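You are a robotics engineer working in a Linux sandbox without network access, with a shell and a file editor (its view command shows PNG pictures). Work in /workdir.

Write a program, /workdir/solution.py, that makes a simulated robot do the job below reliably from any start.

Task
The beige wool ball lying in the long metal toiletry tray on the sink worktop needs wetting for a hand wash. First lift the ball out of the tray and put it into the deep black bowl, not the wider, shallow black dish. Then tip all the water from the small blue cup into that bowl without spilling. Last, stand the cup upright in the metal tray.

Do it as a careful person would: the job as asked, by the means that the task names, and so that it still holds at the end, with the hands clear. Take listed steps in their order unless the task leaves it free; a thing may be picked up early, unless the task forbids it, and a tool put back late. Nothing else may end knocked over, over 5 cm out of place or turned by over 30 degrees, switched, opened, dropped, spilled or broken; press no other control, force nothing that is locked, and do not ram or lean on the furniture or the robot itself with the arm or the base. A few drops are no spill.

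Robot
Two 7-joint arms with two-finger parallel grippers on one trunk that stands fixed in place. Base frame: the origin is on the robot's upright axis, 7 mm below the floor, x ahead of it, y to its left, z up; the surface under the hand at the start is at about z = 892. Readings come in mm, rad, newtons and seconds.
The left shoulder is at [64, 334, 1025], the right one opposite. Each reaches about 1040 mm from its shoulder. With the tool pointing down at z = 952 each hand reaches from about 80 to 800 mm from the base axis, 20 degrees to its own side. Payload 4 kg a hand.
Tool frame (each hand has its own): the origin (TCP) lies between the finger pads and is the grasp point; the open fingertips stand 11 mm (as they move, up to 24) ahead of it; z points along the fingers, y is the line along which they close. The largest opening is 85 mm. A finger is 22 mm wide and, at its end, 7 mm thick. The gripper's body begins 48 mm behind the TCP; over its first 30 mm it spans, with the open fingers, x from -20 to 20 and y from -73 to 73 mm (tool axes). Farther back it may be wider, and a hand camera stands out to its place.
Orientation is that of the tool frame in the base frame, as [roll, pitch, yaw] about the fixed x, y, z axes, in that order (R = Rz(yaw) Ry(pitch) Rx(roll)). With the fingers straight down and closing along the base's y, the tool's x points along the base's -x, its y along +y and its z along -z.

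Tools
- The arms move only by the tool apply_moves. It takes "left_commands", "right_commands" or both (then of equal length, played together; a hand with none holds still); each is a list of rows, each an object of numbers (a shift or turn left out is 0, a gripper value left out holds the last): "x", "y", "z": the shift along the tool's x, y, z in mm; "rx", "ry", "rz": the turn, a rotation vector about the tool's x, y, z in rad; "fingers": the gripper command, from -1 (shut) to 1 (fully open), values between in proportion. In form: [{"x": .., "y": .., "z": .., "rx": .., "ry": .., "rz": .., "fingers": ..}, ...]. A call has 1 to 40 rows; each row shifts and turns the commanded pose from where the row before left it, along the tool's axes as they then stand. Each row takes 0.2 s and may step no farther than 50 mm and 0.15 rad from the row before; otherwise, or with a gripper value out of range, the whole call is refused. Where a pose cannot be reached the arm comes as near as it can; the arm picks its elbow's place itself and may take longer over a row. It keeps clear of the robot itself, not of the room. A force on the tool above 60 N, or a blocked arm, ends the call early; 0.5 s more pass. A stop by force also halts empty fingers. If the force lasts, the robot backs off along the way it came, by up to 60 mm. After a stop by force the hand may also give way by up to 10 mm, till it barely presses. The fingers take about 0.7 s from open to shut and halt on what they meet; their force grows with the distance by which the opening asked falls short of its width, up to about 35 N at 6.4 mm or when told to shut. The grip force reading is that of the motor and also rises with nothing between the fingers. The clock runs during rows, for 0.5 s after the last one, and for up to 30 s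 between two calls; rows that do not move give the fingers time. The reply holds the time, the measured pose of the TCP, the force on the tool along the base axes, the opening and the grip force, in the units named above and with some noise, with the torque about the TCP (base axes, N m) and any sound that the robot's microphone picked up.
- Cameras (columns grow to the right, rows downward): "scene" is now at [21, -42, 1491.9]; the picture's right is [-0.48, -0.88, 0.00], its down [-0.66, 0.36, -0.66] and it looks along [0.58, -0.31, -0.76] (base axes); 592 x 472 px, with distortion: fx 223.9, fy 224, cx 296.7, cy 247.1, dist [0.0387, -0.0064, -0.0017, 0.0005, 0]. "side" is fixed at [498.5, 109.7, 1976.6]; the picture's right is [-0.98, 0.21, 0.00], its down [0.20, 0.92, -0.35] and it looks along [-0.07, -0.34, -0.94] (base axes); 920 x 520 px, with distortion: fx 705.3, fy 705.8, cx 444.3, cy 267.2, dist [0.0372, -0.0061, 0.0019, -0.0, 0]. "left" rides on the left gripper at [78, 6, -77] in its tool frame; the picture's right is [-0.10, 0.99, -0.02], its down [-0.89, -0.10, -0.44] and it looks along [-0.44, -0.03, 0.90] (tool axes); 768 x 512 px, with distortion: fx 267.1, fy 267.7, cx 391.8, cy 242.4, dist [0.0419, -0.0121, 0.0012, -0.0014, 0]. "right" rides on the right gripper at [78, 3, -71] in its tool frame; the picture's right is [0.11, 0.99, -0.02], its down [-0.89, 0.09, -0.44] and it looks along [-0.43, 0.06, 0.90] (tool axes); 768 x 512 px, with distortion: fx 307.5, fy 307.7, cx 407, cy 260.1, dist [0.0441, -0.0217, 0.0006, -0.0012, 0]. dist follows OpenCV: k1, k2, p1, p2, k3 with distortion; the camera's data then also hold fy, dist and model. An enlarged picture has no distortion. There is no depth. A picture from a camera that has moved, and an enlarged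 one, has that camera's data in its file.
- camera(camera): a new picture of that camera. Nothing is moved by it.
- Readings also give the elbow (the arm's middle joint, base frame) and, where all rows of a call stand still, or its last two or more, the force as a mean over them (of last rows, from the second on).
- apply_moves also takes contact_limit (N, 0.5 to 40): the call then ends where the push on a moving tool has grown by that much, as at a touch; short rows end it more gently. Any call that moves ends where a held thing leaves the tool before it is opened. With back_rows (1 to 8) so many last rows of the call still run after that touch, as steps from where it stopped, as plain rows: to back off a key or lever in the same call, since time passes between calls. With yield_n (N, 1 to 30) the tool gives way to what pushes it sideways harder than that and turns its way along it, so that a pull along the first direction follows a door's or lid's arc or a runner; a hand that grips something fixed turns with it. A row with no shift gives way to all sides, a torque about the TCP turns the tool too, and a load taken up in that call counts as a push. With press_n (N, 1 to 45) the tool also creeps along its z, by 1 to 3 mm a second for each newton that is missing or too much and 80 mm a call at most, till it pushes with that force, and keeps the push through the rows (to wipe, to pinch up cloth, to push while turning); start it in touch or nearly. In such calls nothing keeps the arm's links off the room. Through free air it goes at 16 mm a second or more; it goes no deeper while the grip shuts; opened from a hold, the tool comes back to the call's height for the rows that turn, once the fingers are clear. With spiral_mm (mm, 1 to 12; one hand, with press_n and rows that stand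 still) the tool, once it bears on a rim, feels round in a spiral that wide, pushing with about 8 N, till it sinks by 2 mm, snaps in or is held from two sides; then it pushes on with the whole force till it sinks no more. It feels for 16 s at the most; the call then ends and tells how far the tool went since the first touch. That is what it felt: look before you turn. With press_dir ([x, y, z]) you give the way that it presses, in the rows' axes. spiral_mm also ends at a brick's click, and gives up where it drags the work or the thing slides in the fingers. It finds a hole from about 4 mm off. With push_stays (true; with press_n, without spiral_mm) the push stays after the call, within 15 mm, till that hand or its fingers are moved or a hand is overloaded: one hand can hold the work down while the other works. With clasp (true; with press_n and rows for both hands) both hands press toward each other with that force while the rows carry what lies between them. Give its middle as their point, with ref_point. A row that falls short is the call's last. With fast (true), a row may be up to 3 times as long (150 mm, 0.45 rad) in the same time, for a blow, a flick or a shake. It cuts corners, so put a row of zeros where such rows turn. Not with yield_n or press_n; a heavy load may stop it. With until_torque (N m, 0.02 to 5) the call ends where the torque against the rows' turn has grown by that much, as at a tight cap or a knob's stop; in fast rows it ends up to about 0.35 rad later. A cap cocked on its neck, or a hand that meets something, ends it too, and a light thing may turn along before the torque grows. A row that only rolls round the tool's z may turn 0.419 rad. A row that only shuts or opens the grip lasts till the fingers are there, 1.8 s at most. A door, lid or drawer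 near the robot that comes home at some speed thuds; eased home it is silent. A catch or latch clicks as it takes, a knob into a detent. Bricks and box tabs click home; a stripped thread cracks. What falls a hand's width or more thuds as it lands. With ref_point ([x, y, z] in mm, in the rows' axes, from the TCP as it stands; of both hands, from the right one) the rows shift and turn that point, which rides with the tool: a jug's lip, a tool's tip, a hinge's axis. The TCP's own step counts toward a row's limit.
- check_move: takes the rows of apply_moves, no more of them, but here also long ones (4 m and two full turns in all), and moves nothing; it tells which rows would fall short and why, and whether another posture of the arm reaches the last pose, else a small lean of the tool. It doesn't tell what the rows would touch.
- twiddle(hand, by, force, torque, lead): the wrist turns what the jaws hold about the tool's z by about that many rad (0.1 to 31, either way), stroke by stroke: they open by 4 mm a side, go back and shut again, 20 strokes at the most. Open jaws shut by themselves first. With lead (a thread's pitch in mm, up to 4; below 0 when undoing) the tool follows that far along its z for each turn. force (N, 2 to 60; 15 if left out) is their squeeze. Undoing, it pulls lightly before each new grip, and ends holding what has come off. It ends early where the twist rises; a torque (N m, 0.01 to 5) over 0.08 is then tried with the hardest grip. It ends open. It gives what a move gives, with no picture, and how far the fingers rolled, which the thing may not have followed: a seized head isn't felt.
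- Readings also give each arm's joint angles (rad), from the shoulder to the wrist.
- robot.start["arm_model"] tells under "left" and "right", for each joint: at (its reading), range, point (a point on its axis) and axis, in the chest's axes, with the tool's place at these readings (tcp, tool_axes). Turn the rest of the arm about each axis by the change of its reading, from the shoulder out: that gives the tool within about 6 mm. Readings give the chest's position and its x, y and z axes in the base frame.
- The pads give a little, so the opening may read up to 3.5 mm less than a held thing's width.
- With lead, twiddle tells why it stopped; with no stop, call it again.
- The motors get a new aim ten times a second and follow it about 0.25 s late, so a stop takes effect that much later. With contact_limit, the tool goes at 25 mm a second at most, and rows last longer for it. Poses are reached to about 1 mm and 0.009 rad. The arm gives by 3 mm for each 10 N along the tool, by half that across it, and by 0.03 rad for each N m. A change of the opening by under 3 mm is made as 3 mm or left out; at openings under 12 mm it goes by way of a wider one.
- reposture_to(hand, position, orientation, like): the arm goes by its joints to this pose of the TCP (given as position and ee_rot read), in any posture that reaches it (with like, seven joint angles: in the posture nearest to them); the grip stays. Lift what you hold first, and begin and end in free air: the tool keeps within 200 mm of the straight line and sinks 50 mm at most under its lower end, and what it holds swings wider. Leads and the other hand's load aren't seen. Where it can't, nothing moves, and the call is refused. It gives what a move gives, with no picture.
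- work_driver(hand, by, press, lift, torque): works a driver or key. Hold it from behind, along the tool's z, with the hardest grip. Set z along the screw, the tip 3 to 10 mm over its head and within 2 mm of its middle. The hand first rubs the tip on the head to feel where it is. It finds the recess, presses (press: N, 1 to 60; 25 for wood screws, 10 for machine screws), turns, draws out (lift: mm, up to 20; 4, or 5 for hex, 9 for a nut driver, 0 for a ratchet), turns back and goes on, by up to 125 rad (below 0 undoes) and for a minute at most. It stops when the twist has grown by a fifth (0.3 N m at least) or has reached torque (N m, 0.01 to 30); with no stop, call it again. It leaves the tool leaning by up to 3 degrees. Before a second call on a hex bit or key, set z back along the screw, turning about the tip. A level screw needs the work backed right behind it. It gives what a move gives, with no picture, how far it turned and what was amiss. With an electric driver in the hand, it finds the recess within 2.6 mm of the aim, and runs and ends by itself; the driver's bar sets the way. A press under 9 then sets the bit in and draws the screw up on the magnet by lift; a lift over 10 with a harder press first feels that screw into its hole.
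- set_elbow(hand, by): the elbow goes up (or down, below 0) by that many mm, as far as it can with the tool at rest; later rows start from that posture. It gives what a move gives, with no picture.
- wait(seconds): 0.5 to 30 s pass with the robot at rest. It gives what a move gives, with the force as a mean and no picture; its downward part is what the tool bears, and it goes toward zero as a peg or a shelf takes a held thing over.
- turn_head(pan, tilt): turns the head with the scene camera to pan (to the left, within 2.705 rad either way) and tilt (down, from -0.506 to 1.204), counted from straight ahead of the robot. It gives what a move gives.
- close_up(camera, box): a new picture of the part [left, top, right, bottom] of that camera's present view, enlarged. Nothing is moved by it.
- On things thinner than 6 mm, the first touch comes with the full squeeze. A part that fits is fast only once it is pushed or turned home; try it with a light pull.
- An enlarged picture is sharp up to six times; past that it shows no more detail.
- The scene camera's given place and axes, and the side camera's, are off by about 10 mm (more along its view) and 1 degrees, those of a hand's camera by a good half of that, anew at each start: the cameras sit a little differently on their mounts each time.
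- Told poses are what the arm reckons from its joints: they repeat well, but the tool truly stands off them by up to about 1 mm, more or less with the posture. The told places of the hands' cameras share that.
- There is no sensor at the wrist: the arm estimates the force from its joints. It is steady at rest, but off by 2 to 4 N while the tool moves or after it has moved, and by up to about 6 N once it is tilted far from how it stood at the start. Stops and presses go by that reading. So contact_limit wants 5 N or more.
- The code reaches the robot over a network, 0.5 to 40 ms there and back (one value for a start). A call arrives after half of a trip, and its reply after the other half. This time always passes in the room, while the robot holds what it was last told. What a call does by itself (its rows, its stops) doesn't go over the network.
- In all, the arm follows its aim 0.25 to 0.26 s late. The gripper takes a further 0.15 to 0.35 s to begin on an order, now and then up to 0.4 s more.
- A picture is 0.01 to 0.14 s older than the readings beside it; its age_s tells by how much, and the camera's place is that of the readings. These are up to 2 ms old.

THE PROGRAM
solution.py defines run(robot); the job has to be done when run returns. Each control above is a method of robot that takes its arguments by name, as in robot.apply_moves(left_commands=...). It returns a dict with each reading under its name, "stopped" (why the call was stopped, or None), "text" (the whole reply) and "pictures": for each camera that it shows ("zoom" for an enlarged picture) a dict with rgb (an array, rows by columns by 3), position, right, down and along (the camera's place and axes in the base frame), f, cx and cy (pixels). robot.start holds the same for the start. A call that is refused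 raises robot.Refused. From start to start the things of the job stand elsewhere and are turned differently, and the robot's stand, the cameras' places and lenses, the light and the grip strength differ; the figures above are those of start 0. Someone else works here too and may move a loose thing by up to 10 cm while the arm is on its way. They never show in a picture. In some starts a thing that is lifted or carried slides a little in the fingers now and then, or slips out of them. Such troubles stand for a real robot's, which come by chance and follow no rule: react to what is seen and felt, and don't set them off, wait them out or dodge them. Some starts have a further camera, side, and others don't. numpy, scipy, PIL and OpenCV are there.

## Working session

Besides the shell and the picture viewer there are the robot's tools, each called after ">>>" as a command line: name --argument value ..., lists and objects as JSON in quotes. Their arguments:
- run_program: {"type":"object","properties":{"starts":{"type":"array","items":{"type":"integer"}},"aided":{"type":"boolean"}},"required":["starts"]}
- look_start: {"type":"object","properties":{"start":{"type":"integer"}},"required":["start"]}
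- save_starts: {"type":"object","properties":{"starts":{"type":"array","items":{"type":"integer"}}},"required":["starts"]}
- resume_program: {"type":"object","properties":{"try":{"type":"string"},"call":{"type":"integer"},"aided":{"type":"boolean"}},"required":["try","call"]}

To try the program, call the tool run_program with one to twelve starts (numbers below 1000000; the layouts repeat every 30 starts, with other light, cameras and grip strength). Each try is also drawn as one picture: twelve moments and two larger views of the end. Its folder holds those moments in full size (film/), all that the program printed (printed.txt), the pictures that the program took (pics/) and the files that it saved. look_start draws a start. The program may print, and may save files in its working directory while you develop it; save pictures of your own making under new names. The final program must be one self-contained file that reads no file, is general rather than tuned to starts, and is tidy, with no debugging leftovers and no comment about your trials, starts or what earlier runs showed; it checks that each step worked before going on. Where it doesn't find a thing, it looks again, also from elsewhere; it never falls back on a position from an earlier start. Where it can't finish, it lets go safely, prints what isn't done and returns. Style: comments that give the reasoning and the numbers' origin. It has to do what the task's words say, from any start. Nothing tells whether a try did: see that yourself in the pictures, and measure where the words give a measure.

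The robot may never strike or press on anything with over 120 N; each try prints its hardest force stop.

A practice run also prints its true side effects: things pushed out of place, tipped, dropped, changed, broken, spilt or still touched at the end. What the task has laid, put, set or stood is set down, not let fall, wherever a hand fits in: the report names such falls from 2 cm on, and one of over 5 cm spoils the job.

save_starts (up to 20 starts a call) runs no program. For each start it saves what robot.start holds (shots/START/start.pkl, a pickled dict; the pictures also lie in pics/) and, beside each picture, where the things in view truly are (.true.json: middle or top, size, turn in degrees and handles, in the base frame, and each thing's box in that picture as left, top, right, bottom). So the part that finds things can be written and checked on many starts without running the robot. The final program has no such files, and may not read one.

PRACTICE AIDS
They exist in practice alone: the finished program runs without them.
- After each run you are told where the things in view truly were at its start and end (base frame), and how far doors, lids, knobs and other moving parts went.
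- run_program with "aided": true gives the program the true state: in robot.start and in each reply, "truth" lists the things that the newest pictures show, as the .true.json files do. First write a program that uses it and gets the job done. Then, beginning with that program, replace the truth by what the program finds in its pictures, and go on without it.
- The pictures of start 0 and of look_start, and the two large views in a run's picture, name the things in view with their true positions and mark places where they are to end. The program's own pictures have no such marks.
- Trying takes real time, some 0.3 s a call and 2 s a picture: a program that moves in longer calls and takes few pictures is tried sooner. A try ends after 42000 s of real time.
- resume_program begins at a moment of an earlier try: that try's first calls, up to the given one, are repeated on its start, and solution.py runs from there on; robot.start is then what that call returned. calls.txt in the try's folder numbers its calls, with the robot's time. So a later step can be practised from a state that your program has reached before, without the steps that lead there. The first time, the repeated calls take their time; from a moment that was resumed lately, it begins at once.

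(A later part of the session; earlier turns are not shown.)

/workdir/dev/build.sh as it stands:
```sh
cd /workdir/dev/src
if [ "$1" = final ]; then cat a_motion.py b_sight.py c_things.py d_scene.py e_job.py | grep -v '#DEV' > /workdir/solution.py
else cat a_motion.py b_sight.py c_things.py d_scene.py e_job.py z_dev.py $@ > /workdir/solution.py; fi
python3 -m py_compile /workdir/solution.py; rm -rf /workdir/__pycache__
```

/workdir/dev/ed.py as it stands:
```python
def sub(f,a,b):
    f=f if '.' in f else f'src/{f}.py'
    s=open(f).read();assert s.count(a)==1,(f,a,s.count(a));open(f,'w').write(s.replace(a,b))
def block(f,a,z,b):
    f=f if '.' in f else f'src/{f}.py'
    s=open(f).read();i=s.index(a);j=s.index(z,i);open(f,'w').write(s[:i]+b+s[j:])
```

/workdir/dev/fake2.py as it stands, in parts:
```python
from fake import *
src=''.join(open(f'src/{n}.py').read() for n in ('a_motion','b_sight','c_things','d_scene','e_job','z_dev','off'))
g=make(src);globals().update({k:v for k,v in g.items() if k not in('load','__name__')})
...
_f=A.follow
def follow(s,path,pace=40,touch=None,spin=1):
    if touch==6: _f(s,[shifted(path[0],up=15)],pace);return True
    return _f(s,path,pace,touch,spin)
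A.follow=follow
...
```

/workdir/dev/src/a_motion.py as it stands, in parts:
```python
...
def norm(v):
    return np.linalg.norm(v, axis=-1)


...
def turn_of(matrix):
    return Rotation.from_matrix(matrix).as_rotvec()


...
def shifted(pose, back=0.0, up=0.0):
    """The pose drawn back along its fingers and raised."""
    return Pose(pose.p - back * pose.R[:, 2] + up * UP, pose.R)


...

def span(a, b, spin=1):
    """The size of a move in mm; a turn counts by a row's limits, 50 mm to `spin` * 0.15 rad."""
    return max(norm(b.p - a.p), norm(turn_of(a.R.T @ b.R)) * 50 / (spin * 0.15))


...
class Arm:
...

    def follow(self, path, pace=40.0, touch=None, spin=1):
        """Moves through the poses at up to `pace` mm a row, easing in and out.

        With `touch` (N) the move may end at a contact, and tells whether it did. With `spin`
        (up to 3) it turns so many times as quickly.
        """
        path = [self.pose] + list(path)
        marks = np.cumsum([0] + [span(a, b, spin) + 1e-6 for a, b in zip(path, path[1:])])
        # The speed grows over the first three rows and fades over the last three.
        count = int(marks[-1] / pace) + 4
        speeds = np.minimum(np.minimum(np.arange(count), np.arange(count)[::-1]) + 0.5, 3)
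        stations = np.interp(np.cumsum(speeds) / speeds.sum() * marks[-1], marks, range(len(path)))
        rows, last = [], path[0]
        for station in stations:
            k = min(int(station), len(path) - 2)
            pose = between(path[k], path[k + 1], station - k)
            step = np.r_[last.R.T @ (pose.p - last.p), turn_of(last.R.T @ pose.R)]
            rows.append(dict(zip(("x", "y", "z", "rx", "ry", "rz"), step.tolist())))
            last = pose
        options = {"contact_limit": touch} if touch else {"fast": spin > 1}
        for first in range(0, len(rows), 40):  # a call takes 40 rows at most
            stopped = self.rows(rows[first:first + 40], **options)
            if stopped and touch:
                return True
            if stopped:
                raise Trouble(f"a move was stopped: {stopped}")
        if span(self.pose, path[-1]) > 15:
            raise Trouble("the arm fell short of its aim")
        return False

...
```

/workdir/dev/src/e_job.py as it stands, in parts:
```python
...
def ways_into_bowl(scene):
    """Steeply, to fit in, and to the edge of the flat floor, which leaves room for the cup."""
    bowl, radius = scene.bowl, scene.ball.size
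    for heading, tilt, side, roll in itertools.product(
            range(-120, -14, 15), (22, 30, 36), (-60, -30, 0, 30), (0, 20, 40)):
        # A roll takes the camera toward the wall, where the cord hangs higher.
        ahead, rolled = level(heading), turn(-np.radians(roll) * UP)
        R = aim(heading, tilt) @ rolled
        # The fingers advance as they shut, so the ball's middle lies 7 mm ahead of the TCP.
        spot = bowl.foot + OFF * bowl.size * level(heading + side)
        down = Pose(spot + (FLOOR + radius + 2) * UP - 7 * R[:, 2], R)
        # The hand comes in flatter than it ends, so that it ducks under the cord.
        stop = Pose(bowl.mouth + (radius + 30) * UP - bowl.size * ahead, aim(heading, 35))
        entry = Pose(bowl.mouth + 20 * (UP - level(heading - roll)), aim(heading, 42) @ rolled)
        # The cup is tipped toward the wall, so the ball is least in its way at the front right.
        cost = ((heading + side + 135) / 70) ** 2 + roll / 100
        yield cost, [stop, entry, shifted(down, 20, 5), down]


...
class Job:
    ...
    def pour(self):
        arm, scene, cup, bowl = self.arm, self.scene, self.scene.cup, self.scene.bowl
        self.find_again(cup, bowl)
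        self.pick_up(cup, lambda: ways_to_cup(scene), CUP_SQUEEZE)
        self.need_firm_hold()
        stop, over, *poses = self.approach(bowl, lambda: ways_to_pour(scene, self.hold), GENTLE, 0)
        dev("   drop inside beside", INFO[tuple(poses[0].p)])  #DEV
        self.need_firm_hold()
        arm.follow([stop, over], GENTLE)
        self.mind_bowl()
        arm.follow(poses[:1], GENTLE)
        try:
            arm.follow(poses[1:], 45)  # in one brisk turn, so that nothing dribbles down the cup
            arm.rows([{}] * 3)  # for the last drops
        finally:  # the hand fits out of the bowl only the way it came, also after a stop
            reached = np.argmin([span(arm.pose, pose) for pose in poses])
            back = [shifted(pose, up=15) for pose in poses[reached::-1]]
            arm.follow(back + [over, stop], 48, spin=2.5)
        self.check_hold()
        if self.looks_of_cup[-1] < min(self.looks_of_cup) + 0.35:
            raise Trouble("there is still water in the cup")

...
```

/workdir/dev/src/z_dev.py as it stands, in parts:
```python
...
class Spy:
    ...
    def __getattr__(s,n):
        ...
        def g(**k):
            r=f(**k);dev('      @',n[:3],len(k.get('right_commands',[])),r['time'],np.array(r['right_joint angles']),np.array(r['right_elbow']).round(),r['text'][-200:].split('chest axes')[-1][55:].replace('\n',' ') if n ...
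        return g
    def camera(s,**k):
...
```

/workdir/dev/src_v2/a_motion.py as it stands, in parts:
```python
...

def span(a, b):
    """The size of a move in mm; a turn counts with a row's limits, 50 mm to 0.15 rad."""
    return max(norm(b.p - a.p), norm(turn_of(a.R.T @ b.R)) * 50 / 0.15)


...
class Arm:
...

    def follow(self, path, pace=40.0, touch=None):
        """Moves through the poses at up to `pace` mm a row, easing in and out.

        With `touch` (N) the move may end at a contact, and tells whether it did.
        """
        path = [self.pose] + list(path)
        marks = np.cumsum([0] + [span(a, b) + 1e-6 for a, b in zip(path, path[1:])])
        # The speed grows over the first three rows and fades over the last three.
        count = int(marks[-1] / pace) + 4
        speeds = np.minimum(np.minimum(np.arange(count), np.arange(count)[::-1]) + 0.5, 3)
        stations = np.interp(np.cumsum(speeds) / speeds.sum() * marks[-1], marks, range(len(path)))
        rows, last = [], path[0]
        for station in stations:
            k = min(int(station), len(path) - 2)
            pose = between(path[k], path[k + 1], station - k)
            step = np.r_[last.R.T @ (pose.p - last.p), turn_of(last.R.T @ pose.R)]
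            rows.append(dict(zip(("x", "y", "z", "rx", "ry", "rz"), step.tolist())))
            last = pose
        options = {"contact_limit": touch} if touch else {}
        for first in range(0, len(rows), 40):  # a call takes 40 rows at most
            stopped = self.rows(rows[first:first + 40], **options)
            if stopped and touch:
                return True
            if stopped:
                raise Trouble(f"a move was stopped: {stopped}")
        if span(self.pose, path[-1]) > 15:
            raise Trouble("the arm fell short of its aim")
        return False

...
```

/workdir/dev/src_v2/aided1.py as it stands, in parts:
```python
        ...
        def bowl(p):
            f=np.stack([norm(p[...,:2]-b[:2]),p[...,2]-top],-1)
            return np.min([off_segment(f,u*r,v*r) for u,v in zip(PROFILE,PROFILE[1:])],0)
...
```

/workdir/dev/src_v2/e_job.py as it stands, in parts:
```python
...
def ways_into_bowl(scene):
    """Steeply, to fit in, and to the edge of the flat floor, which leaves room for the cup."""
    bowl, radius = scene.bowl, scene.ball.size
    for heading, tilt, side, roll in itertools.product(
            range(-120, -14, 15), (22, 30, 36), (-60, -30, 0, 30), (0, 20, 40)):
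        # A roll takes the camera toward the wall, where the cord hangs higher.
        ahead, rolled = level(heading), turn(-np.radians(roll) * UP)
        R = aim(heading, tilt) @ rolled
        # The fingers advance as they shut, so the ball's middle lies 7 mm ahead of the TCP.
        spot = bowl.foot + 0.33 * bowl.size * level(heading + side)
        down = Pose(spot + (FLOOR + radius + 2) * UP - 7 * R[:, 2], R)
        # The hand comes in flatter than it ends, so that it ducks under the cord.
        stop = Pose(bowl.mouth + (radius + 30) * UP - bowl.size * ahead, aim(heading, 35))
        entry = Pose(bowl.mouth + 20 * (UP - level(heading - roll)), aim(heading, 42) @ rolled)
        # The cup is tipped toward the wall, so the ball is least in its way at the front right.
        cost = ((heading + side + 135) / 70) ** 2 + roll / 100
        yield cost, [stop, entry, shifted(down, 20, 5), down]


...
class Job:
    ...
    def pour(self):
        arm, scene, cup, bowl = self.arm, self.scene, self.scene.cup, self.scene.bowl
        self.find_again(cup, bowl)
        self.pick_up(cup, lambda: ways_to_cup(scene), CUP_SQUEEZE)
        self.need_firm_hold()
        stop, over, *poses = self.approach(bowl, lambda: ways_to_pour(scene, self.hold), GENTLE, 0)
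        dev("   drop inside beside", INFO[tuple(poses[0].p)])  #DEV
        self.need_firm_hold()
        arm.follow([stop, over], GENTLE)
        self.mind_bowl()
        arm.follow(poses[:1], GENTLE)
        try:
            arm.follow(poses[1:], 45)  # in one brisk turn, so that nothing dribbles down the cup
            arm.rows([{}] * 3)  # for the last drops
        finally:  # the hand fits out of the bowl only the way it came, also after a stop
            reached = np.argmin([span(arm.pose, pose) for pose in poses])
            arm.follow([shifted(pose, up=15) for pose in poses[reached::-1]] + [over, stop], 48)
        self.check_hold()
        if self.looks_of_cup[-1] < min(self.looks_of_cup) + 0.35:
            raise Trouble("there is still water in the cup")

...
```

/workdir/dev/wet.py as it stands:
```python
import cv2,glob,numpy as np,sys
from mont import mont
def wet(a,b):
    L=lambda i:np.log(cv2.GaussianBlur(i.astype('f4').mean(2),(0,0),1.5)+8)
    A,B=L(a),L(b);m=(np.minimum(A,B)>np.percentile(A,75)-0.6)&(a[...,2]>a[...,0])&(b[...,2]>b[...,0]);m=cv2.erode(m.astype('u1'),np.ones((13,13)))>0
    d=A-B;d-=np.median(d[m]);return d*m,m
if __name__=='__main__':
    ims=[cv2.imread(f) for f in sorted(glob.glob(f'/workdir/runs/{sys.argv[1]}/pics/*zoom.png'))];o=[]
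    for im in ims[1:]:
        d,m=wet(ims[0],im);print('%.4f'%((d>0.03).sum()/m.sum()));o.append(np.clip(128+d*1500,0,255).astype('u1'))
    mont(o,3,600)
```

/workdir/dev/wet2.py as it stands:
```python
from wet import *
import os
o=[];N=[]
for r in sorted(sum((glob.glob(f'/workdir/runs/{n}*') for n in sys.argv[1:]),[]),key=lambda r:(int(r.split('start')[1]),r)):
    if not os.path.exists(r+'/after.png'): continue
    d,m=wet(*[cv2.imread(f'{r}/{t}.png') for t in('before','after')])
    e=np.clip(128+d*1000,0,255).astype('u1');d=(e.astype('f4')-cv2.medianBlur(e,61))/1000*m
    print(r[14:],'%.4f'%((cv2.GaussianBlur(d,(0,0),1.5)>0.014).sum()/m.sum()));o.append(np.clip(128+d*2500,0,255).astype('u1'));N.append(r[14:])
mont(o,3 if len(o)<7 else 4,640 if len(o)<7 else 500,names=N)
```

>>> run_program --starts '[8,38,6,309,0]' --aided true

```text
start 8: the program ran to its end; ended at 135 s after 82 calls; force stops 0; side effects: none; picture: runs/048_start8/film.png
truly, at the start (base frame, mm): wool dryer ball middle [873.0, -67.0, 1013.0], turned 66.0 degrees; black bowl middle [563.0, -138.0, 1018.0], turned -174.0 degrees; detergent cup middle [347.0, -124.0, 989.0], turned 165.0 degrees; silver tray middle [896.0, -143.0, 982.0], turned -173.0 degrees; hair dryer cord middle [397.0, -284.0, 999.0]; hair drawer middle [491.0, -201.0, 835.0], slid to 0.0 (shut 0.0, open 393.0); hair dryer stand middle [749.0, -241.0, 1273.0], turned -174.0 degrees; faucet spout middle [806.0, 329.0, 1080.0], turned to 0.0 degrees (shut -40.0, open 40.0)
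truly, at the end (base frame, mm): wool dryer ball middle [558.0, -155.0, 1014.0], turned 23.0 degrees; black bowl middle [563.0, -138.0, 1018.0], turned -174.0 degrees; detergent cup middle [879.0, -69.0, 993.0], turned 178.0 degrees; silver tray middle [896.0, -143.0, 982.0], turned -173.0 degrees; hair dryer cord middle [397.0, -284.0, 999.0]
truly, parts that move: hair drawer slides from 0 (shut) to 393 (open) mm: 0 at the start, 0 to 0 on the way, 0 at the end; faucet spout turns from -40 (shut) to 40 (open) degrees: 0 at the start, 0 to 0 on the way, 0 at the end; cold tap turns from 0 (shut) to 120 (open) degrees: 0 at the start, 0 to 0 on the way, 0 at the end
The job is done.

start 38: the program ran to its end; ended at 137 s after 82 calls; force stops 0; side effects: none; picture: runs/048_start38/film.png
truly, at the start (base frame, mm): wool dryer ball middle [873.0, -67.0, 1013.0], turned 66.0 degrees; black bowl middle [563.0, -138.0, 1018.0], turned -174.0 degrees; detergent cup middle [347.0, -124.0, 989.0], turned 165.0 degrees; silver tray middle [896.0, -143.0, 982.0], turned -173.0 degrees; hair dryer cord middle [397.0, -284.0, 999.0]; hair drawer middle [491.0, -201.0, 835.0], slid to 0.0 (shut 0.0, open 393.0); hair dryer stand middle [749.0, -241.0, 1273.0], turned -174.0 degrees; faucet spout middle [806.0, 329.0, 1080.0], turned to 0.0 degrees (shut -40.0, open 40.0)
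truly, at the end (base frame, mm): wool dryer ball middle [559.0, -174.0, 1015.0], turned -26.0 degrees; black bowl middle [563.0, -138.0, 1018.0], turned -174.0 degrees; detergent cup middle [884.0, -69.0, 993.0], turned -159.0 degrees; silver tray middle [896.0, -143.0, 982.0], turned -173.0 degrees; hair dryer cord middle [397.0, -284.0, 999.0]
truly, parts that move: hair drawer slides from 0 (shut) to 393 (open) mm: 0 at the start, 0 to 0 on the way, 0 at the end; faucet spout turns from -40 (shut) to 40 (open) degrees: 0 at the start, 0 to 0 on the way, 0 at the end; hair dryer switch slides from 0 (shut) to 25 (open) mm: 0 at the start, 0 to 0 on the way, 0 at the end; cold tap turns from 0 (shut) to 120 (open) degrees: 0 at the start, 0 to 0 on the way, 0 at the end
The job is done.

start 6: the program ran to its end; ended at 176 s after 101 calls; force stops 0; side effects: none; picture: runs/048_start6/film.png
truly, at the start (base frame, mm): wool dryer ball middle [937.0, -70.0, 1014.0], turned 0.0 degrees; black bowl middle [575.0, -333.0, 1019.0], turned 15.0 degrees; detergent cup middle [398.0, -146.0, 990.0], turned -118.0 degrees; silver tray middle [946.0, -166.0, 984.0], turned -171.0 degrees; hair dryer cord middle [452.0, -302.0, 1000.0]; hair drawer middle [546.0, -220.0, 836.0], slid to 0.0 (shut 0.0, open 393.0); hair dryer stand middle [804.0, -262.0, 1274.0], turned -174.0 degrees
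truly, at the end (base frame, mm): wool dryer ball middle [572.0, -345.0, 1016.0], turned -55.0 degrees; black bowl middle [575.0, -333.0, 1019.0], turned 15.0 degrees; detergent cup middle [936.0, -91.0, 995.0], turned -84.0 degrees; silver tray middle [946.0, -166.0, 984.0], turned -171.0 degrees; hair dryer cord middle [452.0, -302.0, 1000.0]
truly, parts that move: hair drawer slides from 0 (shut) to 393 (open) mm: 0 at the start, 0 to 0 on the way, 0 at the end; cold tap turns from 0 (shut) to 120 (open) degrees: 0 at the start, 0 to 0 on the way, 0 at the end; faucet spout turns from -40 (shut) to 40 (open) degrees: 0 at the start, 0 to 0 on the way, 0 at the end; washing machine power button slides from 0 (shut) to 4 (open) mm: -0 at the start, -0 to -0 on the way, -0 at the end
Trouble: the cup has slid down in the fingers
The job is done.

start 309: the program ran to its end; ended at 139 s after 82 calls; force stops 0; side effects: none; picture: runs/048_start309/film.png
truly, at the start (base frame, mm): wool dryer ball middle [885.0, -240.0, 1033.0], turned -24.0 degrees; black bowl middle [555.0, -244.0, 1038.0], turned 173.0 degrees; detergent cup middle [378.0, -170.0, 1009.0], turned 104.0 degrees; silver tray middle [887.0, -321.0, 1002.0], turned 173.0 degrees; hair dryer cord middle [353.0, -370.0, 1022.0]; hair drawer middle [469.0, -290.0, 850.0], slid to 0.0 (shut 0.0, open 404.0); hair dryer stand middle [717.0, -390.0, 1300.0], turned 173.0 degrees
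truly, at the end (base frame, mm): wool dryer ball middle [526.0, -266.0, 1035.0], turned -47.0 degrees; black bowl middle [555.0, -243.0, 1038.0], turned 173.0 degrees; detergent cup middle [893.0, -245.0, 1013.0], turned 104.0 degrees; silver tray middle [887.0, -321.0, 1002.0], turned 173.0 degrees
truly, parts that move: hair drawer slides from 0 (shut) to 404 (open) mm: 0 at the start, 0 to 0 on the way, 0 at the end; faucet spout turns from -40 (shut) to 40 (open) degrees: 0 at the start, 0 to 0 on the way, 0 at the end; cold tap turns from 0 (shut) to 120 (open) degrees: 0 at the start, 0 to 0 on the way, 0 at the end
The job is done.

start 0: the program crashed; ended at 79 s after 39 calls; force stops 0; side effects: none; picture: runs/048_start0/film.png
truly, at the start (base frame, mm): wool dryer ball middle [801.0, -220.0, 928.0], turned -75.0 degrees; black bowl middle [416.0, -239.0, 933.0], turned 94.0 degrees; detergent cup middle [262.0, -272.0, 907.0], turned 138.0 degrees; silver tray middle [796.0, -310.0, 900.0], turned 178.0 degrees; hair dryer cord middle [325.0, -371.0, 916.0]; hair dryer switch middle [624.0, -381.0, 1464.0], slid to 0.0 (shut 0.0, open 23.0); hair dryer stand middle [649.0, -382.0, 1166.0], turned 177.0 degrees; hair dryer middle [662.0, -373.0, 1460.0], turned 160.0 degrees
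truly, at the end (base frame, mm): wool dryer ball middle [409.0, -263.0, 929.0], turned -150.0 degrees; black bowl middle [416.0, -239.0, 933.0], turned 94.0 degrees; detergent cup middle [262.0, -272.0, 907.0], turned 138.0 degrees; silver tray middle [796.0, -310.0, 900.0], turned 178.0 degrees; hair dryer cord middle [325.0, -371.0, 916.0]; hair dryer stand middle [649.0, -382.0, 1166.0], turned 177.0 degrees; hair drawer middle [422.0, -310.0, 765.0], slid to 0.0 (shut 0.0, open 360.0); hair oil bottle middle [787.0, -338.0, 970.0], turned -112.0 degrees; hair dryer switch middle [624.0, -381.0, 1464.0], slid to 0.0 (shut 0.0, open 23.0); hair dryer middle [662.0, -373.0, 1460.0], turned 160.0 degrees
truly, parts that move: hair dryer switch slides from 0 (shut) to 23 (open) mm: 0 at the start, 0 to 0 on the way, 0 at the end; faucet spout turns from -40 (shut) to 40 (open) degrees: 0 at the start, 0 to 0 on the way, 0 at the end; cold tap turns from 0 (shut) to 120 (open) degrees: 0 at the start, 0 to 0 on the way, 0 at the end; hot tap turns from 0 (shut) to 120 (open) degrees: 0 at the start, 0 to 0 on the way, 0 at the end; hair drawer slides from 0 (shut) to 360 (open) mm: 0 at the start, 0 to 0 on the way, 0 at the end
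Traceback (most recent call last):
  File "solution.py", line 1140, in run
    try: _run(Spy(robot))
         ~~~~^^^^^^^^^^^^
  File "solution.py", line 1100, in run
    while steps and job.insist(steps[0][0]):
                    ~~~~~~~~~~^^^^^^^^^^^^^
  File "solution.py", line 1159, in insist2
    self.arm.follow(route(self.arm.pose,LOOKOUTS[-1])+LOOKOUTS[-1:]);marks(self,'before')
    ~~~~~~~~~~~~~~~^^^^^^^^^^^^^^^^^^^^^^^^^^^^^^^^^^^^^^^^^^^^^^^^^
  File "solution.py", line 253, in follow
    raise Trouble("the arm fell short of its aim")
<run_path>.Trouble: the arm fell short of its aim
```

```bash
cd /workdir/dev; python3 wet2.py 046_start[68] 046_start38 046_start309 048_start[68] 048_start38 048_start309; for s in 0 8; do grep "@\|==" ../runs/048_start$s/log.txt | tail -24 | cut -c1-160; done
```

```text
046_start6 0.0242
048_start6 0.0220
046_start8 0.0308
048_start8 0.0195
046_start38 0.0257
048_start38 0.0109
046_start309 0.0339
048_start309 0.0353
      @ app 4 22.5 [ 1.53 -0.03  0.29  1.51  0.68  1.75 -1.66] [  65. -343. 1445.] 
      @ app 8 24.8 [ 1.25  0.1   0.53  1.23  0.17  1.83 -1.57] [  80. -290. 1443.] 
      @ app 7 26.7 [ 1.26  0.34  0.56  1.12  0.39  1.85 -1.71] [ 110. -197. 1421.] 
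      @ app 10 29.3 [ 1.57  0.35  0.58  1.62  1.02  1.63 -1.94] [  67. -184. 1419.] 
      @ app 8 31.5 [ 1.23  0.86  0.58  0.82  0.82  1.75 -1.66] [ 174.  -29. 1296.] 
      @ app 7 33.5 [ 1.16  0.74  0.41  0.64  0.56  1.81 -1.48] [ 181.  -70. 1333.] 
      @ app 9 35.9 [ 0.97  0.27  0.31  1.39  0.63  0.99 -1.08] [ 129. -240. 1430.] 
== survey True t 35.9 cpu 10.2 top 891.5441728406303
      @ set 0 46.4 [ 0.97  0.27  0.31  1.38  0.63  0.99 -1.08] [ 129. -239. 1430.] ead pan, tilt: [-0.499, 0.855]
      @ app 2 47.3 [ 0.97  0.27  0.31  1.38  0.63  0.99 -1.08] [ 129. -239. 1430.] 
      @ app 11 50.3 [ 0.57  0.71  0.34  1.06  0.37  0.96 -1.02] [ 295. -187. 1343.] 
      @ app 5 52.1 [ 0.57  0.78  0.36  1.16  0.38  0.81 -1.09] [ 313. -175. 1323.] 
      @ app 10 55.9 [ 0.52  0.88  0.37  1.15  0.38  0.7  -1.11] [ 345. -172. 1291.] 
      @ app 2 57.9 [ 0.53  0.88  0.37  1.15  0.38  0.71 -1.11] [ 344. -172. 1292.] 
      @ app 6 59.6 [ 0.52  0.85  0.36  1.12  0.37  0.76 -1.08] [ 339. -178. 1300.] 
      @ app 8 61.8 [ 0.58  0.7   0.36  1.07  0.37  0.96 -1.03] [ 291. -185. 1345.] 
      @ app 14 66.0 [ 1.02  0.67  0.64  1.22  0.09  1.76 -2.25] [ 204. -110. 1353.] 
      @ app 8 68.5 [ 1.02  0.67  0.66  1.46  0.18  1.59 -2.24] [ 203. -109. 1353.] 
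      @ app 6 70.3 [ 0.99  0.6   0.66  1.66  0.16  1.37 -2.24] [ 197. -133. 1371.] 
      @ app 6 72.2 [ 0.97  0.61  0.66  1.71  0.15  1.3  -2.24] [ 203. -131. 1367.] 
      @ app 2 73.7 [ 0.97  0.61  0.66  1.72  0.15  1.3  -2.24] [ 202. -133. 1368.] 
      @ app 11 76.4 [ 1.01  0.68  0.64  1.2   0.09  1.77 -2.23] [ 207. -108. 1351.] 
== move_ball True t 76.4 cpu 2.8 top 891.4122868866997
      @ app 21 78.8 [ 1.07  0.69  0.93  0.93  0.01  2.05 -2.01] [ 198.  -96. 1346.] 
      @ app 10 78.2 [ 1.2   0.31 -0.39  1.25  0.95  1.73 -1.67] [ 110. -215. 1426.] 
      @ app 10 81.0 [ 0.61  0.29 -0.19  1.36  0.83  1.09 -1.2 ] [ 160. -267. 1429.] 
      @ set 0 81.8 [ 0.61  0.28 -0.19  1.36  0.83  1.09 -1.2 ] [ 159. -267. 1429.] ead pan, tilt: [-0.396, 0.866]
      @ app 2 82.7 [ 0.61  0.28 -0.19  1.36  0.83  1.09 -1.2 ] [ 159. -267. 1429.] 
      @ app 11 85.5 [ 1.15  0.18 -0.38  1.84  0.88  1.68 -2.21] [  95. -267. 1439.] 
      @ app 6 87.4 [ 1.14  0.31 -0.36  2.02  0.92  1.51 -2.44] [ 117. -219. 1427.] 
      @ app 9 91.0 [ 1.09  0.38 -0.37  2.1   0.99  1.41 -2.56] [ 137. -194. 1416.] 
      @ app 2 92.3 [ 1.09  0.38 -0.37  2.1   0.99  1.41 -2.56] [ 137. -194. 1416.] 
      @ app 6 94.1 [ 1.08  0.33 -0.37  2.06  0.97  1.45 -2.48] [ 128. -214. 1424.] 
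      @ app 18 99.2 [ 0.99  0.35 -0.31  1.65  1.02  1.55 -2.07] [ 144. -214. 1421.] 
      @ app 13 103.0 [ 0.74  0.4  -0.21  1.56  1.1   1.3  -1.85] [ 183. -224. 1413.] 
      @ app 7 105.0 [ 0.71  0.45 -0.19  1.62  1.15  1.2  -1.92] [ 201. -217. 1405.] 
      @ app 28 111.2 [ 0.52  0.52 -0.61  1.66  1.5   1.55  0.63] [ 241. -233. 1392.] 
      @ app 3 112.3 [ 0.52  0.52 -0.61  1.66  1.49  1.55  0.63] [ 242. -233. 1392.] 
      @ app 17 116.9 [ 2.01  0.53  1.23  1.68  0.5   1.12 -1.6 ] [ -25. -128. 1384.] 
== pour True t 116.9 cpu 3.1 top 972.8720927638122
      @ set 0 119.1 [ 1.6   0.35  0.53  1.67  0.82  1.33 -1.9 ] [  62. -183. 1419.] ead pan, tilt: [-0.396, 0.866]
      @ app 10 121.7 [ 1.08  0.57  0.45  1.29  0.72  0.89 -1.37] [ 174. -129. 1377.] 
      @ app 10 124.5 [ 0.62  0.98  0.33  0.76  0.53  0.77 -1.06] [ 347. -131. 1259.] 
      @ app 14 127.5 [ 0.65  1.    0.37  0.83  0.55  0.69 -1.13] [ 347. -120. 1250.] 
      @ app 2 128.9 [ 0.64  1.    0.36  0.82  0.55  0.7  -1.12] [ 348. -122. 1250.] 
      @ app 14 132.2 [ 0.98  0.27  0.32  1.38  0.63  0.99 -1.08] [ 130. -237. 1429.] 
== stand_cup True t 132.2 cpu 0.7 top 972.8720927638122
      @ app 10 134.8 [ 1.54  0.28  0.1   1.25  0.81  1.63 -1.58] [  70. -211. 1428.] 
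```

View /workdir/dev/z.png

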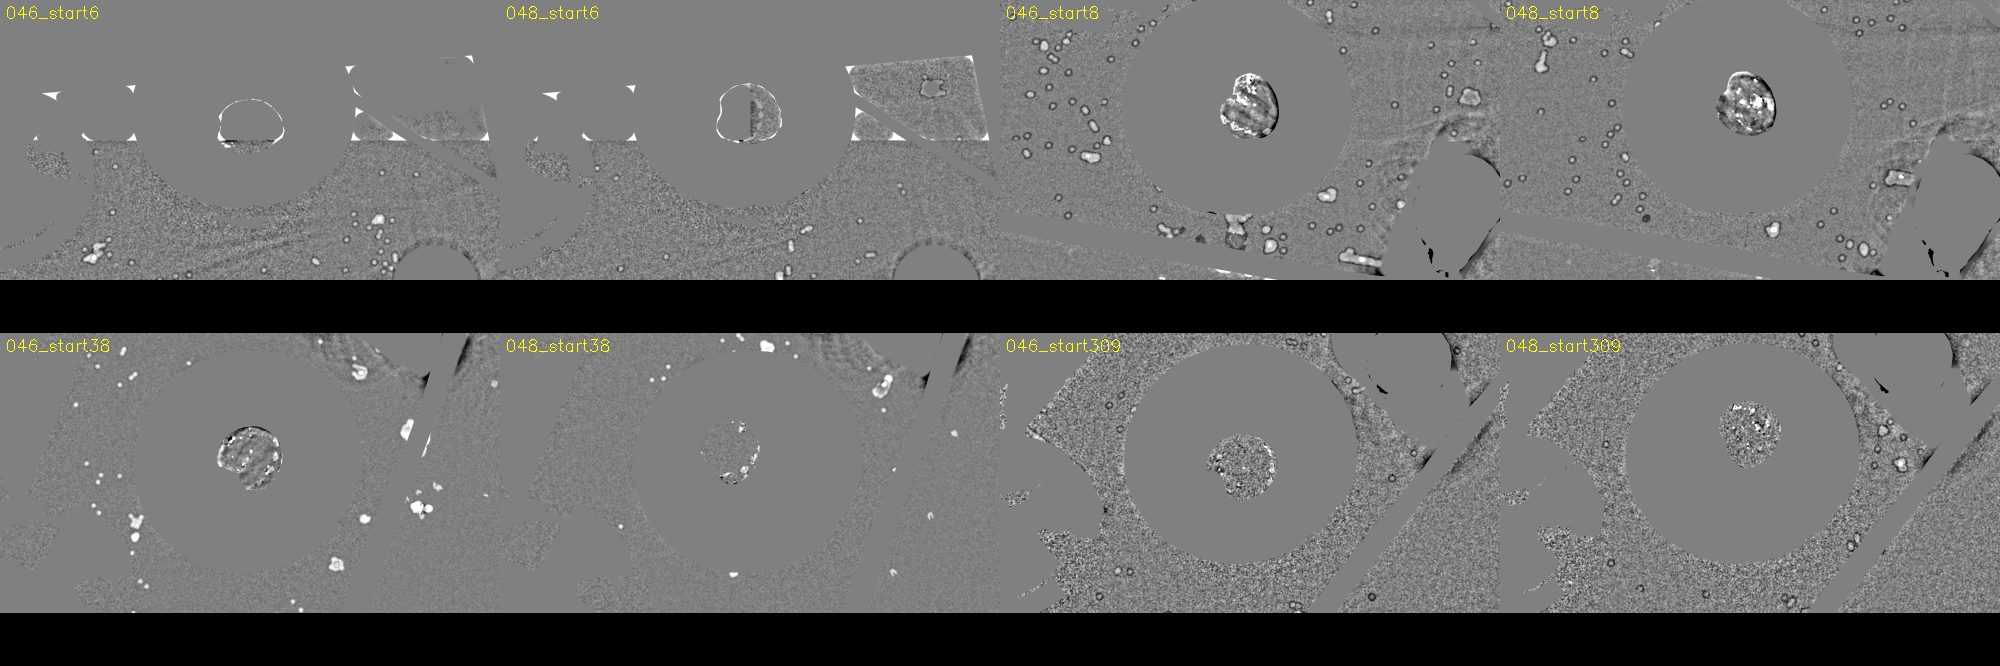

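```bash
cd /workdir/dev; python3 - <<'E'
from ed import *
sub('a_motion','''def span(a, b, spin=1):
    """The size of a move in mm; a turn counts by a row's limits, 50 mm to `spin` * 0.15 rad."""
    return max(norm(b.p - a.p), norm(turn_of(a.R.T @ b.R)) * 50 / (spin * 0.15))''','''def span(a, b):
    """The size of a move in mm; a turn counts with a row's limits, 50 mm to 0.15 rad."""
    return max(norm(b.p - a.p), norm(turn_of(a.R.T @ b.R)) * 50 / 0.15)''')
sub('a_motion','touch=None, spin=1):','touch=None):')
sub('a_motion',''' With `spin`
        (up to 3) it turns so many times as quickly.
''','\n')
sub('a_motion','[span(a, b, spin) + 1e-6','[span(a, b) + 1e-6')
sub('a_motion','{"fast": spin > 1}','{}')
sub('e_job','''            back = [shifted(pose, up=15) for pose in poses[reached::-1]]
            arm.follow(back + [over, stop], 48, spin=2.5)
''','''            arm.follow([shifted(pose, up=15) for pose in poses[reached::-1]] + [over, stop], 48)
''')
sub('e_job','OFF * bowl.size','0.33 * bowl.size')
sub('z_dev',''',r['text'][-200:].split('chest axes')[-1][55:].replace('\\n',' ') if n[0]=='s' else \'\'''','')
E
sed -i "s/,'off'))/))/; s/,spin=1):/):/; s/touch,spin)/touch)/" fake2.py; bash build.sh; python3 fake2.py 0 8; diff src_v2/e_job.py src/e_job.py; grep -l TROUBLE ../runs/0[23]*/log.txt | while read f; do echo $(echo $f | cut -d/ -f3) $(grep TROUBLE $f | cut -c9-45 | sort | uniq -c | tr '\n' ';'); done
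```

```text
  0 h -30 n 58/96 b170 t 46 c146 z123 p0.78 | h-105 n216/288 b 10 t 71 c 89 z137 p0.25 | h -70 n  4/12 b 16 t180 c 46 z 77 p0.09 | h -45 n 51/84 b 16 t131 c 55 z 83 p0.20[-15.  35.  29.] | h -40 n  8/13 b 45 t 35 c145 z 81 p0.51
  8 h -10 n 23/96 b 84 t 26 c100 z 77 p0.49 | h -60 n116/288 b 14 t 42 c131 z 93 p0.26 | h -40 n  8/12 b 49 t194 c105 z 77 p0.23 | h -15 n 48/84 b 10 t 83 c109 z 96 p0.38[-19.  28.  34.] | h -15 n  8/13 b 43 t 32 c109 z 75 p0.57
250c250
<         arm.follow([near, above], 30)
---
>         arm.follow([near, above])
256c256
<         self.release([shifted(arm.pose, 25, 30), near])
---
>         self.release([shifted(arm.pose, 25, 30), near, *route(near, LOOKOUTS[-1]), LOOKOUTS[-1]], 40)
261,263d260
<     def step_back(self):
<         self.arm.follow(route(self.arm.pose, LOOKOUTS[-1]) + LOOKOUTS[-1:])
< 
323a321
>         arm.fingers(OPEN)
335a334,335
>         self.load, self.home = thing, arm.pose
>         self.note_hold()
339,340c339
<         self.load, self.home = thing, arm.pose
<         self.hold = (thing.foot - self.home.p) @ self.home.R
---
>             self.note_hold()
343a343,345
>     def note_hold(self):
>         self.hold = (self.load.foot - self.arm.pose.p) @ self.arm.pose.R
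> 
356c358
<                 self.hold = (cup.foot - pose.p) @ pose.R
---
>                 self.note_hold()
365,366c367,368
<     def release(self, way_out):
<         """Opens fully only outside, so that the fingers touch nothing beside the load."""
---
>     def release(self, way_out, pace=20):
>         """Opens only a little, so that the fingers touch nothing beside the load."""
371,372c373
<         self.arm.follow(way_out, 20)
<         self.arm.fingers(OPEN)
---
>         self.arm.follow(way_out, pace)
398,399c399
<              (job.stand_cup, "stand the cup in the tray"),
<              (job.step_back, "take the hand away")]
---
>              (job.stand_cup, "stand the cup in the tray")]
023_start0 1 a move was stopped: stopped in row 6 ;
023_start6 1 a move was stopped: stopped in row 6 ;
026_start13 1 a move was stopped: stopped in row 9 ;
026_start19 1 the cup has slid down in the fingers;
026_start36 1 a move was stopped: stopped in row 5 ; 1 the ball isn't in the hand;
026_start8 1 a move was stopped: stopped in row 6 ;
027_start4 1 a move was stopped: stopped in row 6 ;
031_start129 6 the tray is not to be seen;
031_start61 6 the tray is not to be seen;
031_start63 6 the tray is not to be seen;
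031_start66 6 the tray is not to be seen;
031_start70 6 the tray is not to be seen;
031_start72 6 the tray is not to be seen;
031_start75 6 the tray is not to be seen;
031_start78 6 the tray is not to be seen;
034_start60 1 a move was stopped: stopped in row 2 ; 1 the cup is not to be seen; 1 there is no clear way for the arm;
034_start64 2 there is no clear way for the arm;
034_start67 1 the cup is not to be seen;
```

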